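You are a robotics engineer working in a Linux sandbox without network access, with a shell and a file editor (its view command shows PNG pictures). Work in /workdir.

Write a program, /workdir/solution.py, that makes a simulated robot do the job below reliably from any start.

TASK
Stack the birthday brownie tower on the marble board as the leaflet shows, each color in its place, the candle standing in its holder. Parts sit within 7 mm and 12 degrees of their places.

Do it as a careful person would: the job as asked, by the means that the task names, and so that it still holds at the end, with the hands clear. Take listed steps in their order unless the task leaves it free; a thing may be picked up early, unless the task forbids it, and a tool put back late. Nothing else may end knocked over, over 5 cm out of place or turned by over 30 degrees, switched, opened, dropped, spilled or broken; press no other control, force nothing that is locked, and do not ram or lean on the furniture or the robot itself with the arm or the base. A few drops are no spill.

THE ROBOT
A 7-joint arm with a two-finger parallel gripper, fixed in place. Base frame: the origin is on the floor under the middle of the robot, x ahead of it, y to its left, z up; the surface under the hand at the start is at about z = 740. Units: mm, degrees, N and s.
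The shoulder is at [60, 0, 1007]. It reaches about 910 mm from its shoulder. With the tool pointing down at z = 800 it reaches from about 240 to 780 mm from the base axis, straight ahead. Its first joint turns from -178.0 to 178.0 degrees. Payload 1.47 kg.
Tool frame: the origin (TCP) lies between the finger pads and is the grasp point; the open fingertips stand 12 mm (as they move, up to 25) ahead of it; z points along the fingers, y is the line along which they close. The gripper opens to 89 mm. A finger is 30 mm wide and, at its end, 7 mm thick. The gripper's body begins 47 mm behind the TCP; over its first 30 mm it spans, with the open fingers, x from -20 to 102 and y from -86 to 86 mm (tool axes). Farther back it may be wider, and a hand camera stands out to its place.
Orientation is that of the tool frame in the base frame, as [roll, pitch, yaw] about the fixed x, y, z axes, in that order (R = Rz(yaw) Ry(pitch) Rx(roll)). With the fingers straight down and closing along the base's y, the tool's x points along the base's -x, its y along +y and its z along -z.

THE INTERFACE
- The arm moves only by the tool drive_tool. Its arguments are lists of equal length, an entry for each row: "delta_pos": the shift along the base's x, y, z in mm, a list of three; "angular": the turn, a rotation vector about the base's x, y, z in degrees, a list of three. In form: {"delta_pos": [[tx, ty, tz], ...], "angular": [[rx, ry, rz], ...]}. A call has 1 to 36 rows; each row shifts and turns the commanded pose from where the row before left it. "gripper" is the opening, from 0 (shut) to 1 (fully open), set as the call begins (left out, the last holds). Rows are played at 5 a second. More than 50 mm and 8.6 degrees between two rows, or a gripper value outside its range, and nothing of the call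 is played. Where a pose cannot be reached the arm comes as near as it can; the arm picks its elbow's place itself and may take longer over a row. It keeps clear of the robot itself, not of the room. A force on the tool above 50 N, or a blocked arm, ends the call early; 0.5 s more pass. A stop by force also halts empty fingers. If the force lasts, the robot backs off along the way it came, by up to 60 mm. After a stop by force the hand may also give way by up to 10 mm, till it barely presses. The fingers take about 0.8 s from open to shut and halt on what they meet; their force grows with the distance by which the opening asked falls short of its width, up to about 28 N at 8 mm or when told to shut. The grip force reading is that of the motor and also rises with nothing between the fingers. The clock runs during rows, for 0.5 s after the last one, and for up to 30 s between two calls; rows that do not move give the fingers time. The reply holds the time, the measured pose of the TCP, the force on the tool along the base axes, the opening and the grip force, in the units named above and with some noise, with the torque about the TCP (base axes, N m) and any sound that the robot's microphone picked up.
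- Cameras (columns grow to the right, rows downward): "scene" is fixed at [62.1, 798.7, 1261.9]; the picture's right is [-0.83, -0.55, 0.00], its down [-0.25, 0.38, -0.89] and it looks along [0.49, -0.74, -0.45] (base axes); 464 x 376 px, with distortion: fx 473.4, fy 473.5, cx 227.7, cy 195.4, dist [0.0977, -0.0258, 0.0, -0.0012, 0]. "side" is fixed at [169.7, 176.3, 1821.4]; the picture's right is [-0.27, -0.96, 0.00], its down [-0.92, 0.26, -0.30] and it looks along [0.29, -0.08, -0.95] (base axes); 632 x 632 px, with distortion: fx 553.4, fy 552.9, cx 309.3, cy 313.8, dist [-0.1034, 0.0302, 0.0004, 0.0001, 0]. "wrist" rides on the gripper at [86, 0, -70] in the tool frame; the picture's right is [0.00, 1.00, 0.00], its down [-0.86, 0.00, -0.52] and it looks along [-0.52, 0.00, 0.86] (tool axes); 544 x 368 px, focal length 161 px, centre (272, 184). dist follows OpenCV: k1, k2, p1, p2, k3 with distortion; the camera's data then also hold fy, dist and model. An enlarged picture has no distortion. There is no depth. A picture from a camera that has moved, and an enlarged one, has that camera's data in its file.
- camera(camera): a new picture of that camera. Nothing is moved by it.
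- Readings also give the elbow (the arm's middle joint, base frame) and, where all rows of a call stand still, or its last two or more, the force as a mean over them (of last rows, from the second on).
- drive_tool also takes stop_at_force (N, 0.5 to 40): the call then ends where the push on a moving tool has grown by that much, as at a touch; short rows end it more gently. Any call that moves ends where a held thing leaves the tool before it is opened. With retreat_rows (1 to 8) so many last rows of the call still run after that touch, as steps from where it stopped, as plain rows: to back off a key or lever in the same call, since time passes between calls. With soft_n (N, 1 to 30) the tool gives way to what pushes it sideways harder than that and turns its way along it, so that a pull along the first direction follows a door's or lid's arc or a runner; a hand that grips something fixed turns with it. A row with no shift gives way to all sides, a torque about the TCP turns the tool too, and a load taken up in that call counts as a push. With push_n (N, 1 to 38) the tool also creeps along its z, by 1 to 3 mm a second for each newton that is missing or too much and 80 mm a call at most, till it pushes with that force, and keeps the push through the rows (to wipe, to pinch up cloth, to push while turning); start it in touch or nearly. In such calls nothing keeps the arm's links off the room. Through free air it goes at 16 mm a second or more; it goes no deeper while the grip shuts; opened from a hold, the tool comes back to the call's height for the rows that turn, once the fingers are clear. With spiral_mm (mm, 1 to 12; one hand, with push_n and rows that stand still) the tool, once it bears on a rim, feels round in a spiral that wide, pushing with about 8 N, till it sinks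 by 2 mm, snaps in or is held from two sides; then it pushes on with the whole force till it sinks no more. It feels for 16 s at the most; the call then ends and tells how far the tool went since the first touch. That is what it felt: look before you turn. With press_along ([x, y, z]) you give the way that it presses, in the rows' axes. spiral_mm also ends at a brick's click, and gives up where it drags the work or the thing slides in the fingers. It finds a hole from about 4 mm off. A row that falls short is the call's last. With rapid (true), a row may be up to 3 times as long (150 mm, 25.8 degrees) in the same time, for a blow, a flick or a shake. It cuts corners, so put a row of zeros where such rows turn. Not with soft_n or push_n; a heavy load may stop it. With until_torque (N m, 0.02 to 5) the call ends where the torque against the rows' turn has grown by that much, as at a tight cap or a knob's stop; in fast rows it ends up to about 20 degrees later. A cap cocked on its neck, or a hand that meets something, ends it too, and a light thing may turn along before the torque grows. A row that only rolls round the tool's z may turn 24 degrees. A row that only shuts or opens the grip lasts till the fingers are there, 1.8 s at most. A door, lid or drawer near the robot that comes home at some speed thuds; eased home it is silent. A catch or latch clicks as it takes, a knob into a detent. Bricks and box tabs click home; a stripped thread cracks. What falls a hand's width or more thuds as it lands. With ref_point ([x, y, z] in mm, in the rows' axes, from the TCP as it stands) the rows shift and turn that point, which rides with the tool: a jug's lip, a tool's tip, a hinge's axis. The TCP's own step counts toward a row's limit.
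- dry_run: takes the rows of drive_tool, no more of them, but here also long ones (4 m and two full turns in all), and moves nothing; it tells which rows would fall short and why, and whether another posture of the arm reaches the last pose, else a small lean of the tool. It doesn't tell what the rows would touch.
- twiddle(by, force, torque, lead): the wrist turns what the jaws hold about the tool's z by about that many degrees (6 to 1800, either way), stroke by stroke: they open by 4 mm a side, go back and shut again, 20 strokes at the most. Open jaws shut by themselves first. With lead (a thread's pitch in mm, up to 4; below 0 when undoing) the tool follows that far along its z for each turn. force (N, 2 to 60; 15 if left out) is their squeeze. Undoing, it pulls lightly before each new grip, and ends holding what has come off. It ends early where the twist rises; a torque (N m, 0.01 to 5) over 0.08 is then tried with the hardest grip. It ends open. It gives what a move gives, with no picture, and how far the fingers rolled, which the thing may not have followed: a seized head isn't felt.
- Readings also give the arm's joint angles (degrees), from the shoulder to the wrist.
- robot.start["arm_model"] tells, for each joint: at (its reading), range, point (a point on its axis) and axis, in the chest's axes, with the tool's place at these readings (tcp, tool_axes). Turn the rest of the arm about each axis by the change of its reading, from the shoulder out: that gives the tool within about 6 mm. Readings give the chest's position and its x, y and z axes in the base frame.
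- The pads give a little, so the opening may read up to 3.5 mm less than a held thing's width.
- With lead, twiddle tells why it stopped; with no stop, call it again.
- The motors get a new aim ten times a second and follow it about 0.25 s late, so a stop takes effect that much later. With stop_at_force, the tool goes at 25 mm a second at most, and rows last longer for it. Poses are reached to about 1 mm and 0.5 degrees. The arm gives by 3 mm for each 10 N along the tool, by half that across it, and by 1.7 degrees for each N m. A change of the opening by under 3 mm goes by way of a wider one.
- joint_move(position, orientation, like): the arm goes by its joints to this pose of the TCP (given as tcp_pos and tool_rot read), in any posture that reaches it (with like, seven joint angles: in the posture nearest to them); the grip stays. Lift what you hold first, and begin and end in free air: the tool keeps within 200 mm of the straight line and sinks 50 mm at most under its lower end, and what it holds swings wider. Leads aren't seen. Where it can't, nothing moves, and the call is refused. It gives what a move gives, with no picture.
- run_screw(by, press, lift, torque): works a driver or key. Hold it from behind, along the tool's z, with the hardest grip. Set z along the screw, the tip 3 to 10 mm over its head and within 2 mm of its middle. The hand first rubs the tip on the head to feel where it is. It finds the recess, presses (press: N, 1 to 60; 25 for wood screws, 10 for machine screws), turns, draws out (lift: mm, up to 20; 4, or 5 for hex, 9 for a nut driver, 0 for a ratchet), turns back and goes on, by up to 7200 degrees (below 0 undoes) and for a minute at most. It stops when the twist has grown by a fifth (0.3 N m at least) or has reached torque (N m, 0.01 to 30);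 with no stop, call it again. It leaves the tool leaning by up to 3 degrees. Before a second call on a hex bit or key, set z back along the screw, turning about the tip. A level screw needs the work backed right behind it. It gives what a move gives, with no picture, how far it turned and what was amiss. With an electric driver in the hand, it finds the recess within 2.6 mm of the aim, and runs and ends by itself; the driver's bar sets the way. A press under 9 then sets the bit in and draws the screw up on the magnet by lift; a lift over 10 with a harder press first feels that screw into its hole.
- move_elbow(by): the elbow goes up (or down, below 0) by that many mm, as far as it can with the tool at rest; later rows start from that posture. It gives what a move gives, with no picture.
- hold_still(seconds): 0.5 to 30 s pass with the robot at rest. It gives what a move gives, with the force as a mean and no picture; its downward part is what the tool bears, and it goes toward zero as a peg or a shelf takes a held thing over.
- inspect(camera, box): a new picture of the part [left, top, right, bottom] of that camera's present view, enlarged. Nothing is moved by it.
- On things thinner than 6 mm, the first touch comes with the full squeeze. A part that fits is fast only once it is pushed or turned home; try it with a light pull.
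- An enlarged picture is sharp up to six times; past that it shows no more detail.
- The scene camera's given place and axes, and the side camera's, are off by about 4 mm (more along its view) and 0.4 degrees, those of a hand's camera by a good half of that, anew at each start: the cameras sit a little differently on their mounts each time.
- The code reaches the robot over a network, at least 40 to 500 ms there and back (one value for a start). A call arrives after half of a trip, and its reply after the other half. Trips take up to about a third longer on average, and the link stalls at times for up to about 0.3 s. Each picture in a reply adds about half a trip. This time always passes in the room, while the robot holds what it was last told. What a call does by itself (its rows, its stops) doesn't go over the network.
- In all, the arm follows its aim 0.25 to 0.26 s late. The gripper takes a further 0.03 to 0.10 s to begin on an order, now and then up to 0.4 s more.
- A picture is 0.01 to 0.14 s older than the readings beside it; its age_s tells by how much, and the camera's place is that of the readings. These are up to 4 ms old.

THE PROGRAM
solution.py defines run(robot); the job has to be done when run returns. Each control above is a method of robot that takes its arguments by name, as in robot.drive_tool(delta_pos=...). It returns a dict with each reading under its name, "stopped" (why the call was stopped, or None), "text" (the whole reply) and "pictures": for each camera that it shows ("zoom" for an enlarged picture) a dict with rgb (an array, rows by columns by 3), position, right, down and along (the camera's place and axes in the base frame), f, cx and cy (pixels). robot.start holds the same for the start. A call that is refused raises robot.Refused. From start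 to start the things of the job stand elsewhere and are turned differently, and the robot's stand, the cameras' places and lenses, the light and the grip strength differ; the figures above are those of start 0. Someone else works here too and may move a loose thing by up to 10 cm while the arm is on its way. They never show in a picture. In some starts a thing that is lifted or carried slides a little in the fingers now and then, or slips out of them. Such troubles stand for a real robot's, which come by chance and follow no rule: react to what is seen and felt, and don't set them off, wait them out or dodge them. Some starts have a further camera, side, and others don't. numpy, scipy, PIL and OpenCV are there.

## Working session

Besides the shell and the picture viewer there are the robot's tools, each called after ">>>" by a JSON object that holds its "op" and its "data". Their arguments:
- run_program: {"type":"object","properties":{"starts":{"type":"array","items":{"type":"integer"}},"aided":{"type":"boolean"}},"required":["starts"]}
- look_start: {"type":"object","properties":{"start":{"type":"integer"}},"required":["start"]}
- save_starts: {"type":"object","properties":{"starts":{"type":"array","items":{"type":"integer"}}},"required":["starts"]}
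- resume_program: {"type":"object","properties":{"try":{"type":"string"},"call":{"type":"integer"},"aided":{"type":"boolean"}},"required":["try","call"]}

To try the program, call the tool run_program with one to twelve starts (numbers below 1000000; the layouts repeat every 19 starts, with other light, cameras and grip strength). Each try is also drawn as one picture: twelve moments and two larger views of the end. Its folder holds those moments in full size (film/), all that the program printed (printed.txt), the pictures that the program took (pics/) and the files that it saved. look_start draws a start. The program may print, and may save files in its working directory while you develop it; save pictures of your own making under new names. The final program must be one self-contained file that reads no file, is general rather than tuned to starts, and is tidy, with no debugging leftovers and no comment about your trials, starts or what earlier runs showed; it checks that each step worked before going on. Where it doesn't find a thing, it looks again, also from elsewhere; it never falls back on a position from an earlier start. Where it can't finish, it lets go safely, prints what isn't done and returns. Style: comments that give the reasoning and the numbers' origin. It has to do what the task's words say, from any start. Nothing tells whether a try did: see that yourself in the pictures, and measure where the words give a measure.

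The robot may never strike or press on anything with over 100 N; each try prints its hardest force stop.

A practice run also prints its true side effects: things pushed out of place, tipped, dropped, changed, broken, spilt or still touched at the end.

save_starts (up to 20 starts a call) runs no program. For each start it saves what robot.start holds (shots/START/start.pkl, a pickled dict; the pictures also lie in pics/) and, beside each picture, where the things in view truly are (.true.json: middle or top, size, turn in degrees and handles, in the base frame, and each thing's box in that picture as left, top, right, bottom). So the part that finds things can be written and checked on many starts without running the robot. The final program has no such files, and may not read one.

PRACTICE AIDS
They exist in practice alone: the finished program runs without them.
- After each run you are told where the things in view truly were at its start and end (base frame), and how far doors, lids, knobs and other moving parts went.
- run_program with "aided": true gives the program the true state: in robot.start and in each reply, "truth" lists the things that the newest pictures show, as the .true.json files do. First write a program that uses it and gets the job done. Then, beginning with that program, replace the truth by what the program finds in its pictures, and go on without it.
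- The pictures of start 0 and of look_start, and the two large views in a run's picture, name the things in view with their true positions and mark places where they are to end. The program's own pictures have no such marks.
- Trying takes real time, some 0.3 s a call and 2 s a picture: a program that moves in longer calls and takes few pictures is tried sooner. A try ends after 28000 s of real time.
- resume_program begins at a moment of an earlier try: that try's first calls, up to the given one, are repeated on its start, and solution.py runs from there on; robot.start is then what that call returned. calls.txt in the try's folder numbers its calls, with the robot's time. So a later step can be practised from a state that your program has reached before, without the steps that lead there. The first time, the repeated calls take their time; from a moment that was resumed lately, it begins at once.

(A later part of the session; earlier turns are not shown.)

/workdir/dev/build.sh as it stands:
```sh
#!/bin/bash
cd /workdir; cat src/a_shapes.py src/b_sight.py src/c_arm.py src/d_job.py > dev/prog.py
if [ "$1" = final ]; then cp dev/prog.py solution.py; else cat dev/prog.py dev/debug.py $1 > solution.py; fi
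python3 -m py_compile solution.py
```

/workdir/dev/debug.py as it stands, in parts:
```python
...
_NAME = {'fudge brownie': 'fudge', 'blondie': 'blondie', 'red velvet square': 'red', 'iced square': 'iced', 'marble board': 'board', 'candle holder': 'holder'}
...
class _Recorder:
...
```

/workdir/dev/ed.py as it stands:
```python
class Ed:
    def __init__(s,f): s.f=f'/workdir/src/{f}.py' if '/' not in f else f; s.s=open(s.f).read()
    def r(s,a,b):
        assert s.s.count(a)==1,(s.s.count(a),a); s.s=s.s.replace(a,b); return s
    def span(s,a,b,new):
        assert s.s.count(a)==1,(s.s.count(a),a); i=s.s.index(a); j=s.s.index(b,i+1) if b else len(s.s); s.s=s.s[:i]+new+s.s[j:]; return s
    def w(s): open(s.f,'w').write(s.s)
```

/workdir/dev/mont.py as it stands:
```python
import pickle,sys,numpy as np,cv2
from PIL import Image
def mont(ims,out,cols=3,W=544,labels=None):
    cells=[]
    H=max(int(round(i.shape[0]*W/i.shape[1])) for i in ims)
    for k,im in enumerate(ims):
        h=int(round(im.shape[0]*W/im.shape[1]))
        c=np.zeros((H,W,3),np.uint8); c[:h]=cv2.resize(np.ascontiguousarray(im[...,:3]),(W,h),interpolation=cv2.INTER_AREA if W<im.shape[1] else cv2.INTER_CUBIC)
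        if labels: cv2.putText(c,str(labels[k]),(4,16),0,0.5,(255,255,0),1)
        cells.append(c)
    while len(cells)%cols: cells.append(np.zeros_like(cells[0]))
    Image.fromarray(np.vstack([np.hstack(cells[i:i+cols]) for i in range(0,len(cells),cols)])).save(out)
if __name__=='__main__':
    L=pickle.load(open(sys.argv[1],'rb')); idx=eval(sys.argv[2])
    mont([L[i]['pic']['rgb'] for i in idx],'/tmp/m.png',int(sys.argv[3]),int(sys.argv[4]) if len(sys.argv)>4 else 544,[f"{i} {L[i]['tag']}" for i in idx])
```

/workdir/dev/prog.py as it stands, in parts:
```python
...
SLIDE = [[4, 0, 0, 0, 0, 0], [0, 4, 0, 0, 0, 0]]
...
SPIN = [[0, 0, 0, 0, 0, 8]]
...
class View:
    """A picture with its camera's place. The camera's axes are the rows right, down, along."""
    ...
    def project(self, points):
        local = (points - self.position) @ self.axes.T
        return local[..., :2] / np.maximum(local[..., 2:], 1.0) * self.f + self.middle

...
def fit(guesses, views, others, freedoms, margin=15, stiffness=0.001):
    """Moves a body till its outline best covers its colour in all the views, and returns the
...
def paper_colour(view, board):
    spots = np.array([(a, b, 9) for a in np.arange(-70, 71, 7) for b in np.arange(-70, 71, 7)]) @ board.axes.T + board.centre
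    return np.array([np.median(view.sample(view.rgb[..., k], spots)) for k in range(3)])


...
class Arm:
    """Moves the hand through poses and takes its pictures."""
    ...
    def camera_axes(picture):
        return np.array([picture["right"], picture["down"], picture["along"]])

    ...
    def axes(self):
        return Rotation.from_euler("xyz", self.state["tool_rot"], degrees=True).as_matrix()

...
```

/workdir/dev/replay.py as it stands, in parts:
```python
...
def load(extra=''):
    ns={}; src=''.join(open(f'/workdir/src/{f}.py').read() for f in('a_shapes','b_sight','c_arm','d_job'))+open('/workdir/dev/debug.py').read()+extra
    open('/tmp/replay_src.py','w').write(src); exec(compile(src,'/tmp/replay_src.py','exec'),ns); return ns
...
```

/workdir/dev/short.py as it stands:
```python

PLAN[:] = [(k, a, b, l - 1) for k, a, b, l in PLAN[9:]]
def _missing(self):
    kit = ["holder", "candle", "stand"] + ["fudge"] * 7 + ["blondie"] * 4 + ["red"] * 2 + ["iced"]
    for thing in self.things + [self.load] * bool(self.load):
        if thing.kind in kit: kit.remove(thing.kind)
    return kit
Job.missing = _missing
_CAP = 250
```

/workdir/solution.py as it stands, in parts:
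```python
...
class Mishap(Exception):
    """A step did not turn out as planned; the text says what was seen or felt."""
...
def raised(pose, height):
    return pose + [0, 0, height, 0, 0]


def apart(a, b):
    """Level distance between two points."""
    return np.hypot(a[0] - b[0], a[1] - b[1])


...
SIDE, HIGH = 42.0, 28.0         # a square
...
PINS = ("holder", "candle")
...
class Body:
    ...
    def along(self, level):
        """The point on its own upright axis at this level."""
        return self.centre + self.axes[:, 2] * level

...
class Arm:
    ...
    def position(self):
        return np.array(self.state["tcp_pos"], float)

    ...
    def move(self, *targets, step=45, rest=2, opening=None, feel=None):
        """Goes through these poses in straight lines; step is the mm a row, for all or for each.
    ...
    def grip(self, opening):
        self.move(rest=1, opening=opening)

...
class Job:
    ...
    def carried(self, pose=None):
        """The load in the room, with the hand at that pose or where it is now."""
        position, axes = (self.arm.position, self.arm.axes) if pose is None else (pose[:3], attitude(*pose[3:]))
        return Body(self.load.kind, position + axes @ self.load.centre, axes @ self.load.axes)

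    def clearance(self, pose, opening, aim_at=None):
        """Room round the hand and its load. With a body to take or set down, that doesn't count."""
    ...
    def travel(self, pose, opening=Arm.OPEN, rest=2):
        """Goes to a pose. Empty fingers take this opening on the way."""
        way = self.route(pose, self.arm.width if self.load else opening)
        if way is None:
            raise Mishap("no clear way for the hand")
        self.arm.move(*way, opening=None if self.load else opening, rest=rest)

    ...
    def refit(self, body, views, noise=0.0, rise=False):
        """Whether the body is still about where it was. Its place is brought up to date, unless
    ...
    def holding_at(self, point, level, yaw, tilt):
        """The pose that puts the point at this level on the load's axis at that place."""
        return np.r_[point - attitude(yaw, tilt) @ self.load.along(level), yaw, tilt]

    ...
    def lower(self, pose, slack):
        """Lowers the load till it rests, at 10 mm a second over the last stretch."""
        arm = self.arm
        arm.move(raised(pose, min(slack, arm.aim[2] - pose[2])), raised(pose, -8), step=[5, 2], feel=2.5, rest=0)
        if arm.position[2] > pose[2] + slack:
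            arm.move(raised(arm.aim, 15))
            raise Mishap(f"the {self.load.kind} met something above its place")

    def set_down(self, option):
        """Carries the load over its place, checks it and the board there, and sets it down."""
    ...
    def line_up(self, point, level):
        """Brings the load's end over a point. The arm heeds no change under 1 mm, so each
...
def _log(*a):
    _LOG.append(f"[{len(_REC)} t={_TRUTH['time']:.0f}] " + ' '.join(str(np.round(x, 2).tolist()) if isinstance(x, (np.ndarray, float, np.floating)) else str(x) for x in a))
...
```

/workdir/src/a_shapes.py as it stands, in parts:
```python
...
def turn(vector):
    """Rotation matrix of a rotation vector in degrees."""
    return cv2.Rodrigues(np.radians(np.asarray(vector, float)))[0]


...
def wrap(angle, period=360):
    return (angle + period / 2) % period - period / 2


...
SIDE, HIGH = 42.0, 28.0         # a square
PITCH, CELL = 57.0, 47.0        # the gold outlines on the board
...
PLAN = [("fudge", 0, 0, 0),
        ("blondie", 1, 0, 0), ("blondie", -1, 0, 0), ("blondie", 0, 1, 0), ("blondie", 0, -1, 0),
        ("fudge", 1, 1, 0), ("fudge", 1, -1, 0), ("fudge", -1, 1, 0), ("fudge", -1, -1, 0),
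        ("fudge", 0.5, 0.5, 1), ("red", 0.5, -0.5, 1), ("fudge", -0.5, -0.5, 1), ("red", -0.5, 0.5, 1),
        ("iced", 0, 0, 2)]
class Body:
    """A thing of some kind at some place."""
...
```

View /tmp/m.png

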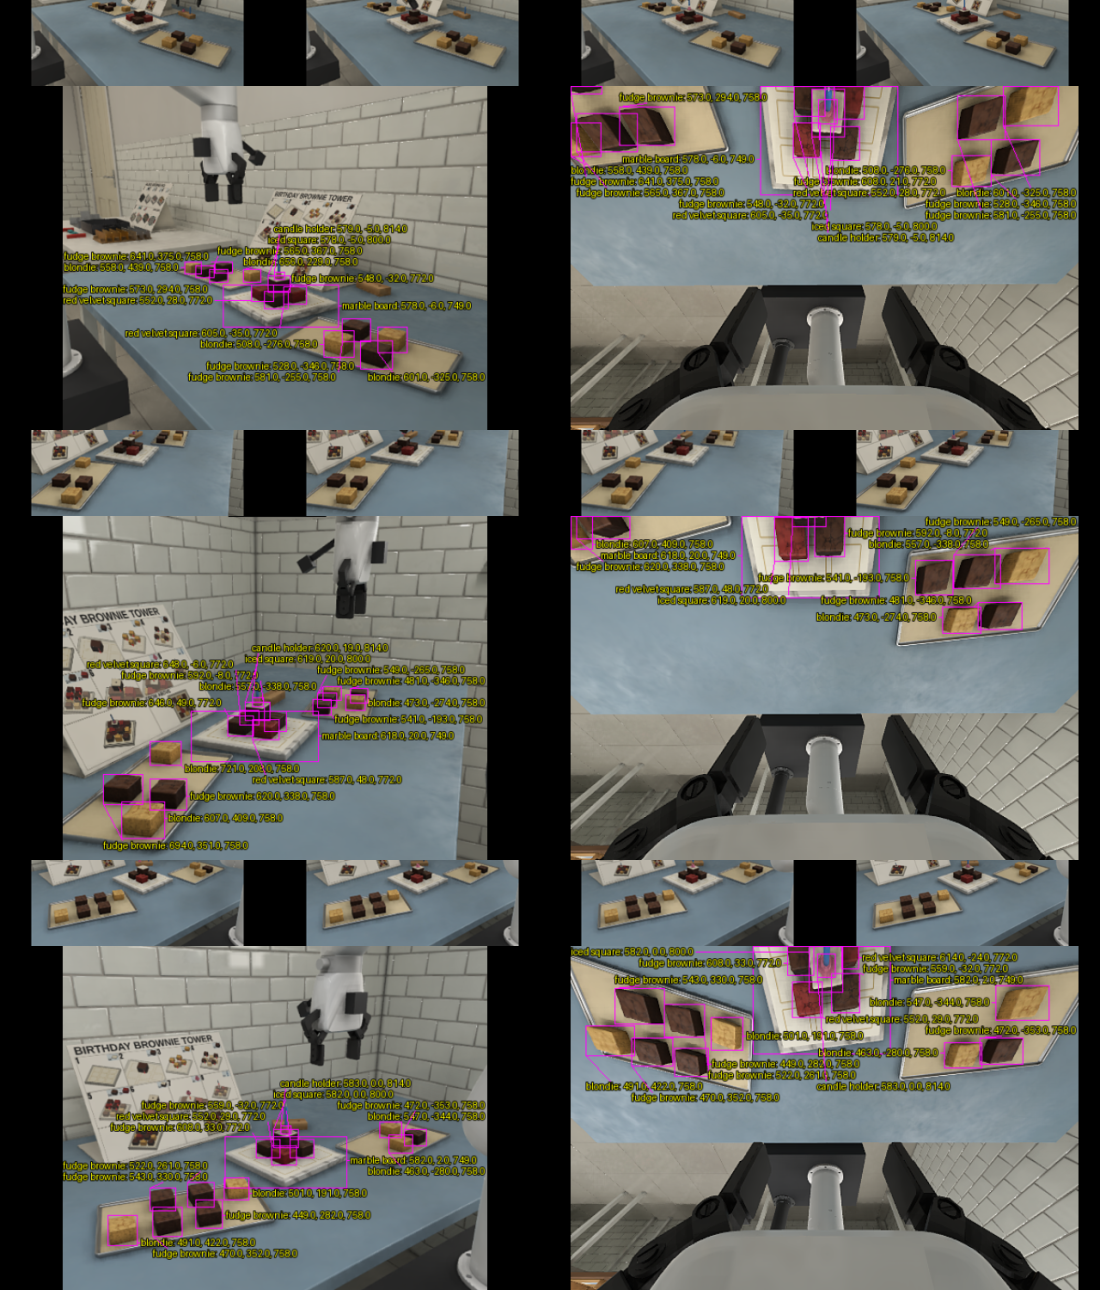

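```bash
cd /workdir; python3 - <<'E'
import sys; sys.path.insert(0,'dev')
from ed import Ed
Ed('d_job').r("if hole.match > 0.75:","if hole.match > 0.7:").w()
e=Ed('/workdir/dev/debug.py')
e.r('''        _run(_Recorder(robot))
''','''        rr = _Recorder(robot); _run(rr)
        if robot.start.get('truth') and type(robot).__name__ != 'Replay': _score(robot.camera(camera='scene')['truth'])
''')
e.r('''_run = run
''','''def _score(T):
    b = [t for t in T if t['name'] == 'marble board'][0]; R = turn(Z * wrap(b['yaw'], 90)); out = []
    for k, f, l, layer in PLAN + [('holder', 0, 0, PLAN[-1][3] + 0.5)]:
        p = np.array(b['centre']) + R @ [f * PITCH, l * PITCH, 9 + HIGH * (layer + 0.5)]
        c = [t for t in T if _NAME.get(t['name']) == k]
        if not c: out.append('?'); continue
        t = min(c, key=lambda t: np.linalg.norm(p - t['centre'])); a = abs(wrap(t['yaw'] - b['yaw'], 90)) * (k != 'holder')
        out.append(f"{np.linalg.norm(p - t['centre']):.1f}" + (f'/{a:.0f}deg' if a > 4 else '') + (f"/tilt{t['tilt']}" if t['tilt'] > 3 else ''))
    print('off:', ' '.join(out))
_run = run
''').w()
E
dev/build.sh
```

```text
(no output)
```

>>> {"op": "run_program", "data": {"starts": [100,101,102,103,104,105], "aided": true}}

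```text
start 100: the program ran to its end; ended at 470 s after 353 calls; force stops 0; side effects: none; picture: runs/018_start100/film.png
truly, at the start (base frame, mm): marble board middle [573.0, 8.0, 749.0], turned -92.0 degrees; fudge brownie middle [556.0, 290.0, 758.0], turned -89.0 degrees; blondie middle [631.0, -353.0, 758.0], turned -79.0 degrees; blondie middle [551.0, 436.0, 758.0], turned -87.0 degrees; blondie middle [543.0, -296.0, 758.0], turned -81.0 degrees; blondie middle [634.0, 219.0, 758.0], turned -92.0 degrees; fudge brownie middle [603.0, -210.0, 758.0], turned -76.0 degrees; fudge brownie middle [629.0, 365.0, 758.0], turned -86.0 degrees; fudge brownie middle [557.0, -368.0, 758.0], turned -79.0 degrees; fudge brownie middle [553.0, 363.0, 758.0], turned -85.0 degrees; red velvet square middle [570.0, -439.0, 758.0], turned -79.0 degrees; fudge brownie middle [631.0, 292.0, 758.0], turned -83.0 degrees; fudge brownie middle [617.0, -281.0, 758.0], turned -82.0 degrees; red velvet square middle [529.0, -224.0, 758.0], turned -78.0 degrees; iced square middle [558.0, 217.0, 758.0], turned -88.0 degrees; candle holder middle [794.0, -146.0, 762.0], turned -113.0 degrees
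truly, at the end (base frame, mm): marble board middle [573.0, 8.0, 749.0], turned -92.0 degrees; fudge brownie middle [626.0, -51.0, 772.0], turned -3.0 degrees; blondie middle [515.0, 9.0, 772.0], turned -93.0 degrees; blondie middle [566.0, -51.0, 772.0], turned -3.0 degrees; blondie middle [576.0, 64.0, 772.0], turned -93.0 degrees; blondie middle [628.0, 5.0, 772.0], turned -93.0 degrees; fudge brownie middle [632.0, 65.0, 772.0], turned -93.0 degrees; fudge brownie middle [514.0, -49.0, 772.0], turned -93.0 degrees; fudge brownie middle [543.0, -19.0, 800.0], turned -93.0 degrees; fudge brownie middle [603.0, 35.0, 800.0], turned -93.0 degrees; red velvet square middle [546.0, 41.0, 800.0], turned -93.0 degrees; fudge brownie middle [573.0, 7.0, 772.0], turned -93.0 degrees; fudge brownie middle [520.0, 70.0, 772.0], turned -92.0 degrees; red velvet square middle [599.0, -21.0, 800.0], turned -3.0 degrees; iced square middle [571.0, 8.0, 828.0], turned -93.0 degrees; candle holder middle [572.0, 8.0, 842.0], turned -56.0 degrees
Looking again: stopped in row 11: the held thing left the tool; the commanded pose is now the measured one
The tower stands, with holder and candle.
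off: 1.0 2.2 1.4 1.4 5.4 2.0 2.0 3.6 2.0 0.7 1.6 0.7 3.6 2.0 1.0
calls 352 t 470 cpu 11

start 101: the program ran to its end; ended at 515 s after 341 calls; force stops 0; side effects: none; picture: runs/018_start101/film.png
truly, at the start (base frame, mm): marble board middle [582.0, 0.0, 749.0], turned -100.0 degrees; fudge brownie middle [554.0, 292.0, 758.0], turned -69.0 degrees; blondie middle [592.0, -335.0, 758.0], turned -76.0 degrees; blondie middle [497.0, 426.0, 758.0], turned -66.0 degrees; blondie middle [501.0, -283.0, 758.0], turned -78.0 degrees; blondie middle [652.0, 254.0, 758.0], turned -71.0 degrees; fudge brownie middle [557.0, -194.0, 758.0], turned -73.0 degrees; fudge brownie middle [595.0, 388.0, 758.0], turned -66.0 degrees; fudge brownie middle [518.0, -354.0, 758.0], turned -76.0 degrees; fudge brownie middle [525.0, 359.0, 758.0], turned -64.0 degrees; red velvet square middle [536.0, -424.0, 758.0], turned -76.0 degrees; fudge brownie middle [624.0, 321.0, 758.0], turned -62.0 degrees; fudge brownie middle [575.0, -264.0, 758.0], turned -79.0 degrees; red velvet square middle [483.0, -212.0, 758.0], turned -76.0 degrees; iced square middle [582.0, 224.0, 758.0], turned -67.0 degrees; candle holder middle [707.0, -209.0, 762.0], turned -80.0 degrees
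truly, at the end (base frame, mm): marble board middle [582.0, 0.0, 749.0], turned -100.0 degrees; fudge brownie middle [616.0, 22.0, 800.0], turned -10.0 degrees; blondie middle [590.0, 53.0, 772.0], turned -10.0 degrees; blondie middle [572.0, -59.0, 772.0], turned -10.0 degrees; blondie middle [523.0, 8.0, 772.0], turned -99.0 degrees; blondie middle [637.0, -10.0, 772.0], turned -99.0 degrees; fudge brownie middle [581.0, -1.0, 772.0], turned -99.0 degrees; fudge brownie middle [537.0, 68.0, 772.0], turned -99.0 degrees; fudge brownie middle [516.0, -50.0, 772.0], turned -99.0 degrees; fudge brownie middle [550.0, -24.0, 800.0], turned -100.0 degrees; red velvet square middle [556.0, 35.0, 800.0], turned -9.0 degrees; fudge brownie middle [647.0, 49.0, 772.0], turned -99.0 degrees; fudge brownie middle [632.0, -67.0, 772.0], turned -10.0 degrees; red velvet square middle [605.0, -33.0, 800.0], turned -9.0 degrees; iced square middle [581.0, 0.0, 828.0], turned -100.0 degrees; candle holder middle [582.0, 1.0, 842.0], turned -35.0 degrees
Looking again: the fudge is no longer where it was
The tower stands, with holder and candle.
off: 1.4 1.1 3.4 3.7 2.9 3.0 3.9 2.3 3.8 1.5 0.1 1.3 3.5 1.0 1.0
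calls 340 t 514 cpu 11

start 102: the program ran to its end; ended at 442 s after 329 calls; force stops 0; side effects: none; picture: runs/018_start102/film.png
truly, at the start (base frame, mm): marble board middle [607.0, -3.0, 749.0], turned -95.0 degrees; fudge brownie middle [528.0, 266.0, 758.0], turned -82.0 degrees; blondie middle [637.0, -366.0, 758.0], turned -75.0 degrees; blondie middle [506.0, 410.0, 758.0], turned -80.0 degrees; blondie middle [545.0, -314.0, 758.0], turned -78.0 degrees; blondie middle [615.0, 206.0, 758.0], turned -85.0 degrees; fudge brownie middle [601.0, -224.0, 758.0], turned -73.0 degrees; fudge brownie middle [592.0, 350.0, 758.0], turned -79.0 degrees; fudge brownie middle [564.0, -385.0, 758.0], turned -75.0 degrees; fudge brownie middle [517.0, 338.0, 758.0], turned -78.0 degrees; red velvet square middle [582.0, -455.0, 758.0], turned -75.0 degrees; fudge brownie middle [603.0, 278.0, 758.0], turned -76.0 degrees; fudge brownie middle [619.0, -295.0, 758.0], turned -78.0 degrees; red velvet square middle [527.0, -243.0, 758.0], turned -75.0 degrees; iced square middle [539.0, 194.0, 758.0], turned -81.0 degrees; candle holder middle [769.0, -113.0, 762.0], turned -99.0 degrees
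truly, at the end (base frame, mm): marble board middle [607.0, -3.0, 749.0], turned -95.0 degrees; fudge brownie middle [663.0, -65.0, 772.0], turned -5.0 degrees; blondie middle [611.0, 51.0, 772.0], turned -4.0 degrees; blondie middle [601.0, -62.0, 772.0], turned -94.0 degrees; blondie middle [549.0, 0.0, 772.0], turned -94.0 degrees; blondie middle [663.0, -8.0, 772.0], turned -94.0 degrees; fudge brownie middle [669.0, 50.0, 772.0], turned -95.0 degrees; fudge brownie middle [543.0, -56.0, 772.0], turned -4.0 degrees; fudge brownie middle [576.0, -30.0, 800.0], turned -94.0 degrees; fudge brownie middle [555.0, 59.0, 772.0], turned -94.0 degrees; red velvet square middle [581.0, 30.0, 800.0], turned -94.0 degrees; fudge brownie middle [607.0, -4.0, 772.0], turned -94.0 degrees; fudge brownie middle [638.0, 23.0, 800.0], turned -95.0 degrees; red velvet square middle [633.0, -33.0, 800.0], turned -5.0 degrees; iced square middle [607.0, -3.0, 828.0], turned -95.0 degrees; candle holder middle [608.0, -3.0, 842.0], turned -68.0 degrees
The tower stands, with holder and candle.
off: 1.0 0.8 2.3 2.9 2.4 1.2 4.2 0.3 2.5 0.2 0.9 1.1 2.1 0.0 1.0
calls 328 t 442 cpu 9

start 103: the program ran to its end; ended at 606 s after 346 calls; force stops 0; side effects: none; picture: runs/018_start103/film.png
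truly, at the start (base frame, mm): marble board middle [642.0, 9.0, 749.0], turned -85.0 degrees; fudge brownie middle [550.0, 309.0, 758.0], turned -115.0 degrees; blondie middle [614.0, -349.0, 758.0], turned -91.0 degrees; blondie middle [609.0, 443.0, 758.0], turned -112.0 degrees; blondie middle [539.0, -275.0, 758.0], turned -93.0 degrees; blondie middle [591.0, 212.0, 758.0], turned -117.0 degrees; fudge brownie middle [616.0, -203.0, 758.0], turned -88.0 degrees; fudge brownie middle [649.0, 346.0, 758.0], turned -112.0 degrees; fudge brownie middle [538.0, -348.0, 758.0], turned -91.0 degrees; fudge brownie middle [580.0, 376.0, 758.0], turned -110.0 degrees; red velvet square middle [537.0, -421.0, 758.0], turned -90.0 degrees; fudge brownie middle [620.0, 279.0, 758.0], turned -109.0 degrees; fudge brownie middle [615.0, -276.0, 758.0], turned -94.0 degrees; red velvet square middle [540.0, -202.0, 758.0], turned -90.0 degrees; iced square middle [521.0, 243.0, 758.0], turned -114.0 degrees; candle holder middle [753.0, -164.0, 762.0], turned -120.0 degrees
truly, at the end (base frame, mm): marble board middle [642.0, 9.0, 749.0], turned -85.0 degrees; fudge brownie middle [581.0, 63.0, 772.0], turned -175.0 degrees; blondie middle [636.0, 67.0, 772.0], turned -175.0 degrees; blondie middle [647.0, -47.0, 772.0], turned -175.0 degrees; blondie middle [698.0, 13.0, 772.0], turned -85.0 degrees; blondie middle [584.0, 2.0, 772.0], turned -85.0 degrees; fudge brownie middle [642.0, 8.0, 772.0], turned -85.0 degrees; fudge brownie middle [588.0, -55.0, 772.0], turned -175.0 degrees; fudge brownie middle [705.0, -47.0, 772.0], turned -85.0 degrees; fudge brownie middle [668.0, 40.0, 800.0], turned -85.0 degrees; red velvet square middle [673.0, -18.0, 800.0],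 turned -175.0 degrees; fudge brownie middle [694.0, 73.0, 772.0], turned -85.0 degrees; fudge brownie middle [615.0, -22.0, 800.0], turned 5.0 degrees; red velvet square middle [610.0, 38.0, 800.0], turned -85.0 degrees; iced square middle [640.0, 8.0, 828.0], turned -85.0 degrees; candle holder middle [640.0, 9.0, 842.0], turned -153.0 degrees
Looking again: the fingers met something on their way down to the fudge
The tower stands, with holder and candle.
off: 1.0 1.2 2.4 1.6 0.8 2.3 4.4 2.3 3.1 0.2 1.1 1.1 3.3 2.2 2.0
calls 345 t 606 cpu 11

start 104: the program ran to its end; ended at 502 s after 326 calls; force stops 0; side effects: none; picture: runs/018_start104/film.png
truly, at the start (base frame, mm): marble board middle [598.0, 13.0, 749.0], turned -93.0 degrees; fudge brownie middle [595.0, 264.0, 758.0], turned -80.0 degrees; blondie middle [581.0, -367.0, 758.0], turned -95.0 degrees; blondie middle [567.0, 408.0, 758.0], turned -77.0 degrees; blondie middle [512.0, -287.0, 758.0], turned -98.0 degrees; blondie middle [684.0, 207.0, 758.0], turned -82.0 degrees; fudge brownie middle [594.0, -221.0, 758.0], turned -93.0 degrees; fudge brownie middle [656.0, 351.0, 758.0], turned -77.0 degrees; fudge brownie middle [505.0, -359.0, 758.0], turned -95.0 degrees; fudge brownie middle [581.0, 336.0, 758.0], turned -76.0 degrees; red velvet square middle [498.0, -432.0, 758.0], turned -95.0 degrees; fudge brownie middle [670.0, 279.0, 758.0], turned -74.0 degrees; fudge brownie middle [587.0, -294.0, 758.0], turned -98.0 degrees; red velvet square middle [519.0, -214.0, 758.0], turned -95.0 degrees; iced square middle [609.0, 193.0, 758.0], turned -79.0 degrees; candle holder middle [700.0, -145.0, 762.0], turned -74.0 degrees
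truly, at the end (base frame, mm): marble board middle [598.0, 13.0, 749.0], turned -93.0 degrees; fudge brownie middle [652.0, -49.0, 772.0], turned -92.0 degrees; blondie middle [601.0, 73.0, 772.0], turned 177.0 degrees; blondie middle [594.0, -44.0, 772.0], turned -3.0 degrees; blondie middle [539.0, 17.0, 772.0], turned -93.0 degrees; blondie middle [652.0, 11.0, 772.0], turned -93.0 degrees; fudge brownie middle [597.0, 13.0, 772.0], turned -93.0 degrees; fudge brownie middle [629.0, 41.0, 800.0], turned -93.0 degrees; fudge brownie middle [571.0, -14.0, 800.0], turned -3.0 degrees; fudge brownie middle [539.0, -43.0, 772.0], turned -92.0 degrees; red velvet square middle [573.0, 46.0, 800.0], turned -93.0 degrees; fudge brownie middle [657.0, 70.0, 772.0], turned -93.0 degrees; fudge brownie middle [545.0, 76.0, 772.0], turned -93.0 degrees; red velvet square middle [626.0, -16.0, 800.0], turned 177.0 degrees; iced square middle [598.0, 12.0, 828.0], turned -93.0 degrees; candle holder middle [597.0, 12.0, 842.0], turned -21.0 degrees
The tower stands, with holder and candle.
off: 1.0 3.1 2.3 3.1 1.0 3.2 2.1 3.2 2.3 1.5 1.4 3.0 3.6 1.0 1.4
calls 325 t 502 cpu 9

start 105: the program ran to its end; ended at 460 s after 362 calls; force stops 0; side effects: none; picture: runs/018_start105/film.png
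truly, at the start (base frame, mm): marble board middle [575.0, -4.0, 749.0], turned -88.0 degrees; fudge brownie middle [500.0, 249.0, 758.0], turned -70.0 degrees; blondie middle [565.0, -342.0, 758.0], turned -86.0 degrees; blondie middle [447.0, 385.0, 758.0], turned -67.0 degrees; blondie middle [484.0, -274.0, 758.0], turned -88.0 degrees; blondie middle [597.0, 208.0, 758.0], turned -72.0 degrees; fudge brownie middle [555.0, -196.0, 758.0], turned -83.0 degrees; fudge brownie middle [544.0, 344.0, 758.0], turned -67.0 degrees; fudge brownie middle [489.0, -347.0, 758.0], turned -86.0 degrees; fudge brownie middle [474.0, 317.0, 758.0], turned -66.0 degrees; red velvet square middle [494.0, -420.0, 758.0], turned -86.0 degrees; fudge brownie middle [571.0, 276.0, 758.0], turned -64.0 degrees; fudge brownie middle [560.0, -269.0, 758.0], turned -89.0 degrees; red velvet square middle [479.0, -202.0, 758.0], turned -86.0 degrees; iced square middle [526.0, 180.0, 758.0], turned -69.0 degrees; candle holder middle [751.0, -178.0, 762.0], turned -65.0 degrees
truly, at the end (base frame, mm): marble board middle [575.0, -4.0, 749.0], turned -88.0 degrees; fudge brownie middle [636.0, -61.0, 772.0], turned -88.0 degrees; blondie middle [573.0, 51.0, 772.0], turned 2.0 degrees; blondie middle [579.0, -61.0, 772.0], turned 2.0 degrees; blondie middle [516.0, -7.0, 772.0], turned -88.0 degrees; blondie middle [631.0, -2.0, 772.0], turned -88.0 degrees; fudge brownie middle [576.0, -6.0, 772.0], turned -88.0 degrees; fudge brownie middle [604.0, 28.0, 800.0], turned -88.0 degrees; fudge brownie middle [548.0, -32.0, 800.0], turned -88.0 degrees; fudge brownie middle [518.0, -61.0, 772.0], turned 2.0 degrees; red velvet square middle [543.0, 26.0, 800.0], turned 2.0 degrees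; fudge brownie middle [633.0, 55.0, 772.0], turned -88.0 degrees; fudge brownie middle [517.0, 53.0, 772.0], turned -88.0 degrees; red velvet square middle [605.0, -30.0, 800.0], turned 2.0 degrees; iced square middle [574.0, -3.0, 828.0], turned -88.0 degrees; candle holder middle [574.0, -3.0, 842.0], turned -100.0 degrees
The tower stands, with holder and candle.
off: 2.2 1.0 2.3 2.0 2.0 3.0 2.9 2.2 2.8 2.9 1.6 1.6 3.6 1.4 1.4
calls 361 t 460 cpu 9
```

```bash
cd /workdir; cp dev/prog.py dev/good2.py; grep -n -B3 -A22 "STOP" runs/018_start100/trace.txt | grep -v "   j \|fit refit" | cut -c1-150 | head -24; for s in 100 101 102 103 104 105; do echo $s $(grep -c "] fill" runs/018_start$s/trace.txt) fills, $(grep -c "] line_up" runs/018_start$s/trace.txt) tries, $(grep -c "] go_home" runs/018_start$s/trace.txt) homes; done; sed -n '/fill 4/,/fill 5/p' runs/018_start100/trace.txt | grep -v "   j " | cut -c1-170; grep "blondie \[56[5-9]" runs/018_start100/trace.txt | cut -c1-150
```

```text
80-[59 t=83]   -> [543.6, -296.0, 783.3] [544.23, -295.51, 784.18, 9.11, 0.0] w 42.0 load [0.66, 0.0, 23.12] 0.1
82:[60 t=83]    STOP stopped in row 11: the held thing left the tool; the commanded pose is now the measured one
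83-[62 t=87] !! fill stopped in row 11: the held thing left the tool; the commanded pose is now the measured one
84-[62 t=87] withdraw
85-[64 t=90] go_home
88-[66 t=94] survey
92-[72 t=102]    fit board_stays board [574.2, 8.8, 749.1] yaw -3.2 lean 0.0 m 0.94 s 0.84 d [0.9, 1.2, 0.0] err [1.2, 0.8, 0.1] -1.2 tilt 0
93-[72 t=102]    fit find_leaflet leaflet [938.0, 127.9, 828.7] yaw 0.5 lean 30.0 m 0.85 s 0.11 d [61.2, 27.9, 0.0] 
100 15 fills, 2 tries, 5 homes
101 15 fills, 2 tries, 4 homes
102 14 fills, 2 tries, 3 homes
103 15 fills, 2 tries, 3 homes
104 14 fills, 2 tries, 3 homes
105 16 fills, 2 tries, 2 homes
[104 t=145] fill 4
[104 t=145] fetch
[107 t=149]    fit refit blondie [552.3, 436.0, 759.6] yaw 3.2 lean 0.0 m 0.97 s 1.00 d [-1.2, -1.0, 1.5] err [1.3, -0.0, 1.6] 0.2 tilt 0
[107 t=149]    fit refit fudge [551.6, 362.2, 758.1] yaw 4.0 lean 0.0 m 0.98 s 0.80 d [-4.5, -4.6, 0.0] err [-1.4, -0.8, 0.1] -1.0 tilt 0
[111 t=155]   -> [550.9, 436.3, 783.9] [552.32, 436.0, 783.63, 3.19, 0.0] w 42.1 load [1.44, 0.0, 24.26] -0.1
[114 t=159]    fit measure_load blondie [568.8, -50.4, 810.4] yaw -93.1 lean 1.0 m 0.98 s 0.88 d [-0.1, -1.6, -2.0] err [-0.2, -0.4, 0.4] -0.1 tilt 0
[114 t=159]    fit board_stays board [574.0, 9.6, 749.1] yaw -3.1 lean 0.0 m 0.86 s 0.21 d [0.7, 1.9, 0.0] err [1.0, 1.6, 0.1] -1.1 tilt 0
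[115 t=160] lower [570.22, -50.69, 796.37, 86.98, -0.1] 11
[116 t=163]   -> [567.7, -50.5, 798.2] [570.22, -50.69, 798.2, 86.98, -0.1] w 42.1 load [1.44, 0.0, 24.26] -0.1
[116 t=163] let_go 47.0
[119 t=166]    fit refit blondie [567.5, -50.6, 772.1] yaw 86.0 lean 0.0 m 0.96 s 0.99 d [-0.3, -1.4, 0.0] err [-0.5, 0.4, 0.1] -1.0 tilt 0
[119 t=166] fill 5
[114 t=159]    fit measure_load blondie [568.8, -50.4, 810.4] yaw -93.1 lean 1.0 m 0.98 s 0.88 d [-0.1, -1.6, -2.0] err [-0.2, -0.4, 0.4] -0.1 tilt 0
[119 t=166]    fit refit blondie [567.5, -50.6, 772.1] yaw 86.0 lean 0.0 m 0.96 s 0.99 d [-0.3, -1.4, 0.0] err [-0.5, 0.4, 0.1] -1.0 tilt 0
[181 t=248]    fit refit blondie [565.5, -50.1, 772.1] yaw 87.0 lean 0.0 m 0.97 s 0.98 d [-2.0, 0.5, 0.0] err [-0.5, 0.9, 0.1] -0.0 tilt 0
[243 t=330]    fit refit blondie [565.9, -49.8, 772.1] yaw 86.1 lean 0.0 m 0.98 s 0.69 d [0.4, 0.4, 0.0] err [-0.1, 1.2, 0.1] -0.9 tilt 0
[260 t=350]    fit refit blondie [566.1, -49.8, 772.1] yaw 86.3 lean 0.0 m 0.98 s 0.70 d [0.5, 0.4, 0.0] err [0.1, 1.2, 0.1] -0.7 tilt 0
[304 t=407]    fit refit blondie [565.8, -49.7, 772.1] yaw 85.6 lean 0.0 m 0.98 s 0.69 d [0.3, 0.5, 0.0] err [-0.2, 1.3, 0.1] -1.4 tilt 0
[348 t=465]    fit refit blondie [565.9, -50.0, 772.1] yaw 86.1 lean 0.0 m 0.98 s 0.70 d [0.4, 0.1, 0.0] err [-0.1, 1.0, 0.1] -0.9 tilt 0
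```

```bash
cd /workdir; cat sheet.py | head -30; python3 - <<'E'
import json
d=json.load(open('/workdir/shots/3/pics/000_scene.true.json')); print(type(d)); print([t for t in (d if isinstance(d,list) else d['things'])][:2]); print({t['name'] for t in (d if isinstance(d,list) else d['things'])})
E
ls shots/*/pics | grep -c side.png
```

```text
import pickle, numpy as np, cv2, json
from PIL import Image
for cam in ['scene','side','wrist']:
    ims=[]
    for s in range(19):
        d=pickle.load(open(f'shots/{s}/start.pkl','rb'))
        p=d['pictures'].get(cam)
        if cam=='scene': print(s,d['tcp_pos'],d['tool_rot'],d['chest position'],{c:(np.round(q['position']).tolist(),q['rgb'].shape[:2],q['f'],q.get('model')) for c,q in d['pictures'].items()})
        im=np.zeros((10,10,3),np.uint8) if p is None else p['rgb']
        W=480;H={'scene':380,'side':480,'wrist':330}[cam]
        k=min(W/im.shape[1],H/im.shape[0])
        im=cv2.resize(im,None,fx=k,fy=k,interpolation=cv2.INTER_AREA)
        c=np.zeros((H,W,3),np.uint8); c[:im.shape[0],:im.shape[1]]=im[:H,:W]
        cv2.putText(c,str(s),(5,25),0,0.9,(255,255,0),2)
        ims.append(c)
    ims.append(np.zeros_like(c))
    Image.fromarray(np.vstack([np.hstack(ims[i*4:i*4+4]) for i in range(5)])).save(f'/tmp/sheet_{cam}.png')
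<class 'dict'>
[{'name': 'marble board', 'centre': [618.0, 16.0, 749.0], 'size': [210.0, 210.0, 18.0], 'yaw': -88.0, 'tilt': 0, 'foot_top_z': [740.0, 758.0], 'box': [152, 202, 257, 246]}, {'name': 'fudge brownie', 'centre': [537.0, 273.0, 758.0], 'size': [42.0, 42.0, 28.0], 'yaw': -73.0, 'tilt': 0, 'foot_top_z': [744.0, 772.0], 'box': [178, 256, 200, 276]}]
{'iced square', 'red velvet square', 'candle holder', 'fudge brownie', 'marble board', 'blondie'}
19
```

```bash
cd /workdir; cat > dev/t5.py <<'E'
import sys,pickle,json; sys.path.insert(0,'/workdir/dev')
from replay import load
from mont import mont
import numpy as np,cv2
ns=load(); globals().update({k:ns[k] for k in 'View Body turn Z Y X paper_colour Arm SLIDE SPIN wrap'.split()}); fit=ns['_fit']
ims=[]
for s in range(19):
    d=pickle.load(open(f'shots/{s}/start.pkl','rb')); T=json.load(open(f'shots/{s}/pics/000_scene.true.json'))['things']
    b=[t for t in T if t['name']=='marble board'][0]; board=Body('board',b['centre'],turn(Z*b['yaw']))
    V=[]
    for c in ('scene','side'):
        p=dict(d['pictures'][c])
        K=np.array([[p['f'],0,p['cx']],[0,p['f'],p['cy']],[0,0,1]])
        if 'dist' in p and len(p['dist'])==5: p['rgb']=cv2.undistort(p['rgb'],K,np.array(p['dist'],float))
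        v=View(p,np.array(p['position']),Arm.camera_axes(p),None); v.white=paper_colour(v,board); v.raw=p['rgb']; V.append(v)
    lean=turn(Y*30)
    g=[Body('leaflet',[board.centre[0]+x,y,740]+lean@[80,0,148.5],lean) for y in (100,-100,300) for x in (160,260)]
    L=fit(g,V,[board],np.array(SLIDE+SPIN)*[6,6,1,1,1,1],margin=250)
    yy,zz=np.meshgrid(np.arange(10,-190,-0.8),np.arange(-20,-150,-0.8))
    P=np.stack([np.full_like(yy,-80),yy,zz],-1)@L.axes.T+L.centre
    v=V[0]; ims.append(cv2.remap(v.raw,v.project(P).astype(np.float32),None,cv2.INTER_CUBIC))
    print(s,np.round(L.centre[:2]),round(L.yaw),round(b['yaw']),end=' | ')
mont(ims,'/tmp/m.png',5,300,list(range(19)))
E
python3 dev/t5.py
```

```text
0 [993.  77.] -12 -91 | 1 [1179.  -42.] -3 -90 | 2 [1095.  155.] 0 -92 | 3 [925. 144.] 2 -88 | 4 [991. 118.] -12 -95 | 5 [935. 128.] 1 -92 | 6 [1058.  111.] -1 -100 | 7 [1199.  -68.] -7 -95 | 8 [1125.  132.] 16 -85 | 9 [1077.  169.] 11 -93 | 10 [855. 214.] -2 -88 | 11 [1004.  166.] 3 -83 | 12 [1154.   28.] 12 -88 | 13 [949. 125.] -6 -86 | 14 [1124.    2.] 25 -93 | 15 [958. 105.] -3 -89 | 16 [1063.  164.] -10 -80 | 17 [1087.  127.] 34 -92 | 18 [1117.   72.] 22 -91 | 
```

View /tmp/m.png

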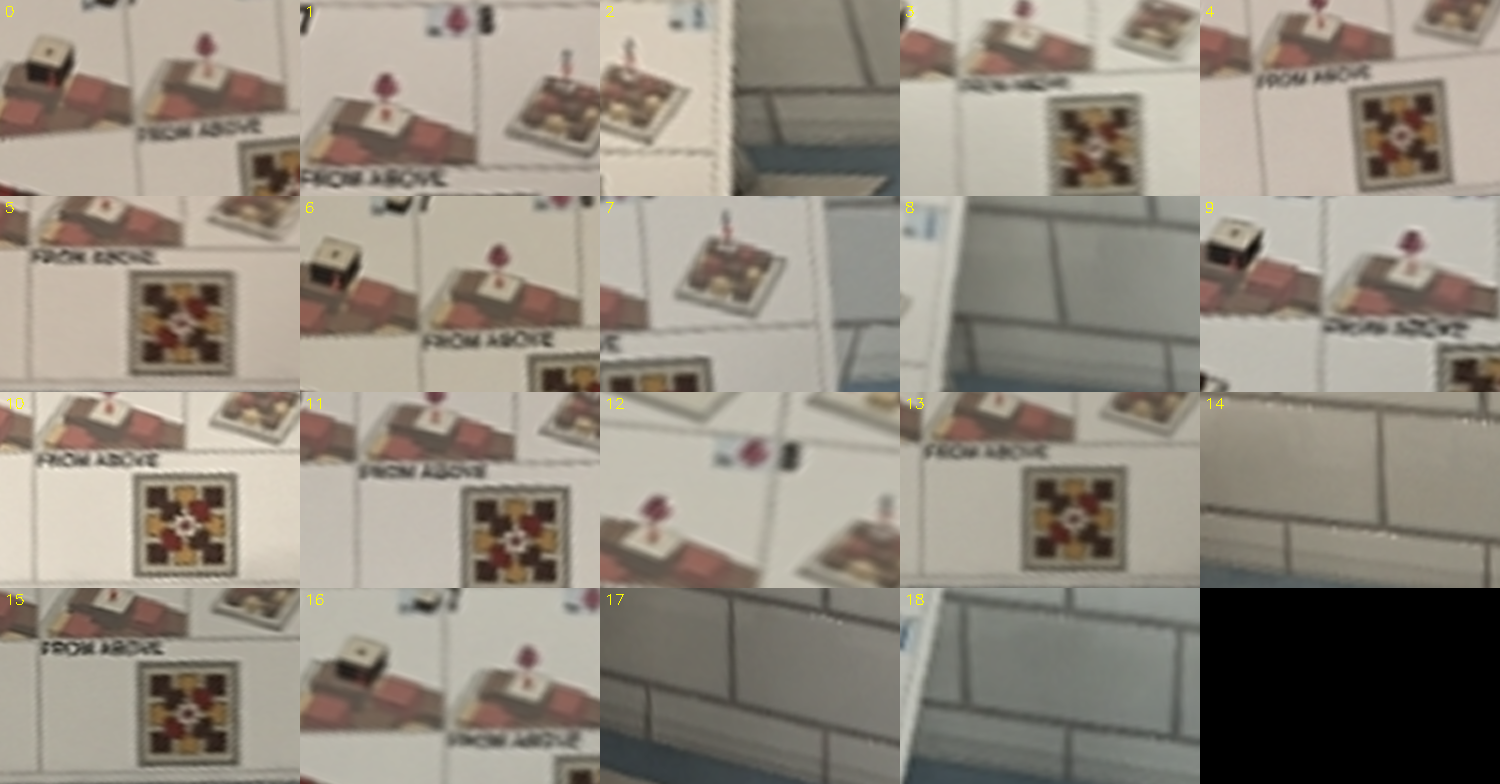

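```bash
cd /workdir; sed -i 's/^    L=fit(g.*/    L=Body("leaflet",[930,125,828],lean)/; s/np.arange(10,-190,-0.8),np.arange(-20,-150,-0.8)/np.arange(110,-290,-1.0),np.arange(10,-230,-1.0)/; s/for s in range(19)/for s in (0,1,2,6,7,8,9,12,14,16,17,18)/; s/5,300,list(range(19))/4,380,(0,1,2,6,7,8,9,12,14,16,17,18)/' dev/t5.py; python3 dev/t5.py >/dev/null; grep -h find_leaflet runs/01[678]*/trace.txt | cut -c1-110 | awk '{print $6,$7,$10,$14,$16}' | tr '\n' '|'
```

```text
[925.9, 202.0, -0.9 0.86 0.11|[914.9, 139.4, 6.6 0.82 0.13|[942.8, 170.2, 4.2 0.86 0.10|[893.0, 215.3, -1.6 0.83 0.12|[946.6, 110.1, -1.9 0.86 0.11|[938.0, 128.0, 0.9 0.85 0.11|[938.0, 127.9, 0.5 0.85 0.11|[923.6, 115.9, 3.5 0.83 0.12|[923.8, 115.6, 3.8 0.83 0.12|[945.4, 166.9, 2.0 0.86 0.10|[926.4, 164.8, 0.6 0.84 0.12|[926.1, 164.8, 0.5 0.84 0.12|[938.6, 153.7, 7.9 0.84 0.10|[860.5, 217.2, -2.8 0.83 0.15|
```

View /tmp/m.png

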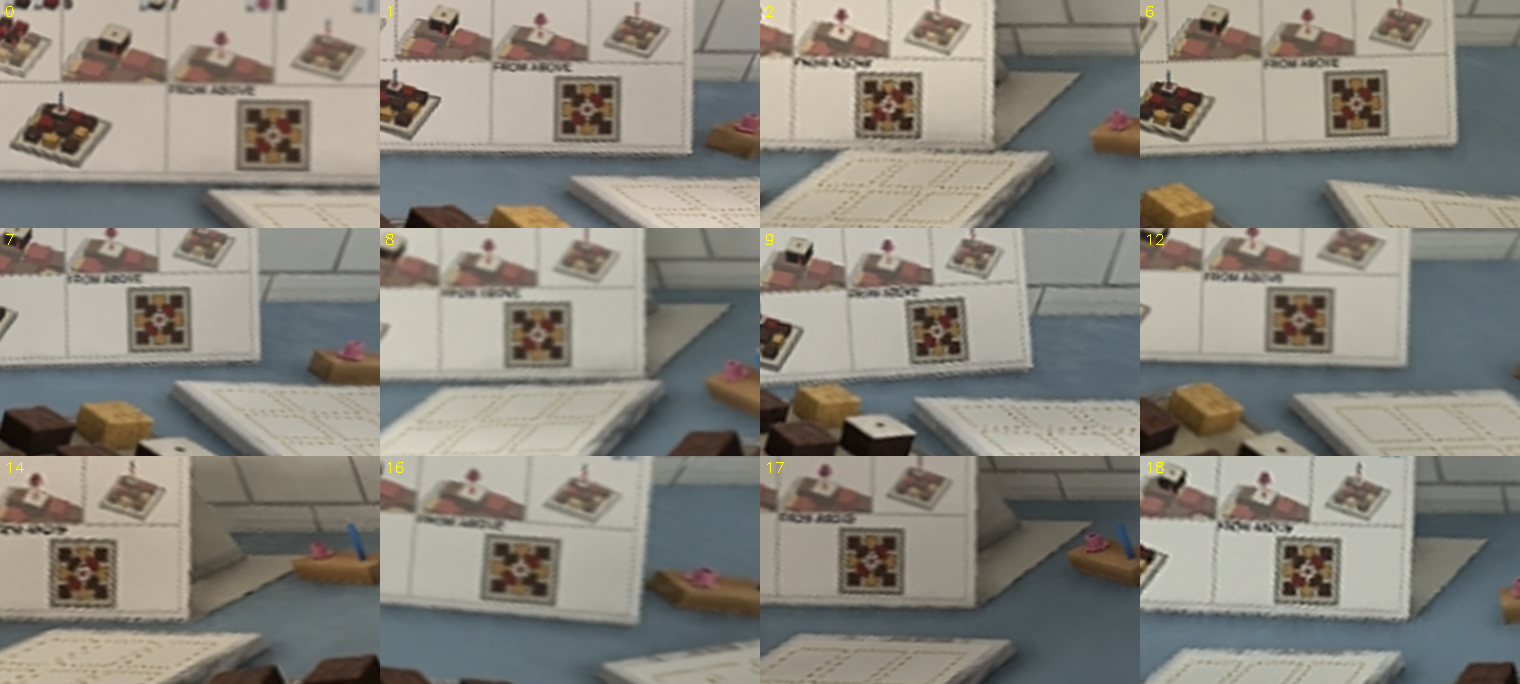

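```bash
cd /workdir; cat > /tmp/e.py <<'E'
import sys; sys.path.insert(0,'/workdir/dev')
from ed import Ed
e=Ed('d_job')
i=e.s.index("    def line_up("); j=e.s.index("    # ------------------------------------------------------------ the whole")
e.s=e.s[:i]+e.s[j:]
e.r('''    def let_go(self, opening):''','''    def line_up(self, point, level, within):
        """Brings the point at this level on the load's axis to that place; left to itself the arm
        ends up to 2.5 mm off. It heeds no change under 1 mm, so each correction goes by way of a
        pose 3 mm higher."""
        arm = self.arm
        for gain in (1, 0.8, 0.6, 0.5, 0.5, 0.5, 0.5, 0.5):
            error = point - self.carried().along(level)
            if np.hypot(*error[:2]) < within and abs(error[2]) < 2:
                return
            pose = arm.aim + np.r_[gain * error, 0, 0]
            arm.move(raised(pose, 3), pose, step=3)

    def let_go(self, opening):''')
e.r("self.line_up(mouth + Z * 3, foot)","self.line_up(mouth + Z * 3, foot, 0.45)")
e.span('''    def lower(self, pose, slack):''','''    def set_down(''','''    def lower(self, height):
        """Lowers the load by about this much, till it rests. The last 11 mm, by which it may have
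        slid in the fingers, go at 10 mm a second."""
        arm = self.arm
        goal = raised(arm.aim, -height)
        arm.move(raised(goal, min(11, height)), raised(goal, -8), step=[5, 2], feel=2.5, rest=0)
        if arm.position[2] > goal[2] + 11:
            arm.move(raised(arm.aim, 15))
            raise Mishap(f"the {self.load.kind} met something above its place")

''')
e.r('''            arm.move(raised(self.holding_at(centre, 0, yaw, tilt), height - 5), rest=1)
        self.lower(self.holding_at(centre, 0, yaw, tilt), 11)
''','''            height -= 7
            arm.move(self.holding_at(centre + Z * height, 0, yaw, tilt), step=3)
        self.line_up(centre + Z * height, 0, 1.0)
        self.lower(height)
''')
e.r("if not self.refit(square, [view], noise=2):","if not self.refit(square, [view], noise=0.5):")
e.w()
E
python3 /tmp/e.py
cat > dev/drop.py <<'E'

# dev only: let go in mid-carry. _DROPS[layout] = [(kind, nth carry of that kind, share of the way, extra height, extra tilt)]
_LAY = {(584,2):0,(587,-4):1,(653,7):2,(618,16):3,(607,6):4,(573,8):5,(582,0):6,(607,-2):7,(642,9):8,(598,14):9,(575,-4):10,(582,2):11,(629,18):12,(629,12):13,(578,-6):14,(618,20):15,(585,-5):16,(596,8):17,(570,14):18}
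_todo = []; _count = collections.Counter()
_fetch = Job.fetch
def _f(self, *a, **k):
    _fetch(self, *a, **k)
    kind = self.load.kind; _count[kind] += 1
    for d in _todo:
        if d[0] == kind and d[1] == _count[kind]:
            arm = self.arm; here = arm.aim.copy(); goal = here.copy()
            goal[:2] += (self.board.centre[:2] + d[5] - here[:2]) * d[2] if len(d) > 5 else (self.board.centre[:2] - here[:2]) * d[2]
            goal[4] += d[4]; goal[2] = self.table + 60
            while self.clearance(goal, arm.width) < 14: goal[2] += 4
            goal[2] += d[3]
            self.travel(goal, rest=0); w = arm.width
            arm.grip(w + 10); arm.grip(0 if kind in PINS else SIDE - 6)
            _log('## DROP', kind, arm.position)
            raise Mishap('test drop')
Job.fetch = _f
_run2 = run
def run(robot):
    b = [t for t in robot.start['truth'] if t['name'] == 'marble board'][0]['centre']
    _todo[:] = _DROPS.get(_LAY[min(_LAY, key=lambda k: apart(k, b))], []); _count.clear()
    _run2(robot)
_CAP = 700
E
cat > /tmp/cfg.py <<'E'
_DROPS = {0: [('fudge', 1, 0.3, 20, -30), ('red', 1, 0.6, 10, 0), ('holder', 1, 0.3, 20, 0)],
          1: [('fudge', 2, 0.9, 10, 0), ('iced', 1, 0.75, 10, 0), ('candle', 1, 0.4, 10, 0)],
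          3: [('red', 1, 0.1, 10, 35), ('iced', 1, 0.3, 40, 40), ('holder', 1, 0.8, 0, 0)]}
E
dev/build.sh "dev/short.py dev/drop.py /tmp/cfg.py"; tail -5 solution.py
```

```text
    _run2(robot)
_CAP = 700
_DROPS = {0: [('fudge', 1, 0.3, 20, -30), ('red', 1, 0.6, 10, 0), ('holder', 1, 0.3, 20, 0)],
          1: [('fudge', 2, 0.9, 10, 0), ('iced', 1, 0.75, 10, 0), ('candle', 1, 0.4, 10, 0)],
          3: [('red', 1, 0.1, 10, 35), ('iced', 1, 0.3, 40, 40), ('holder', 1, 0.8, 0, 0)]}
```

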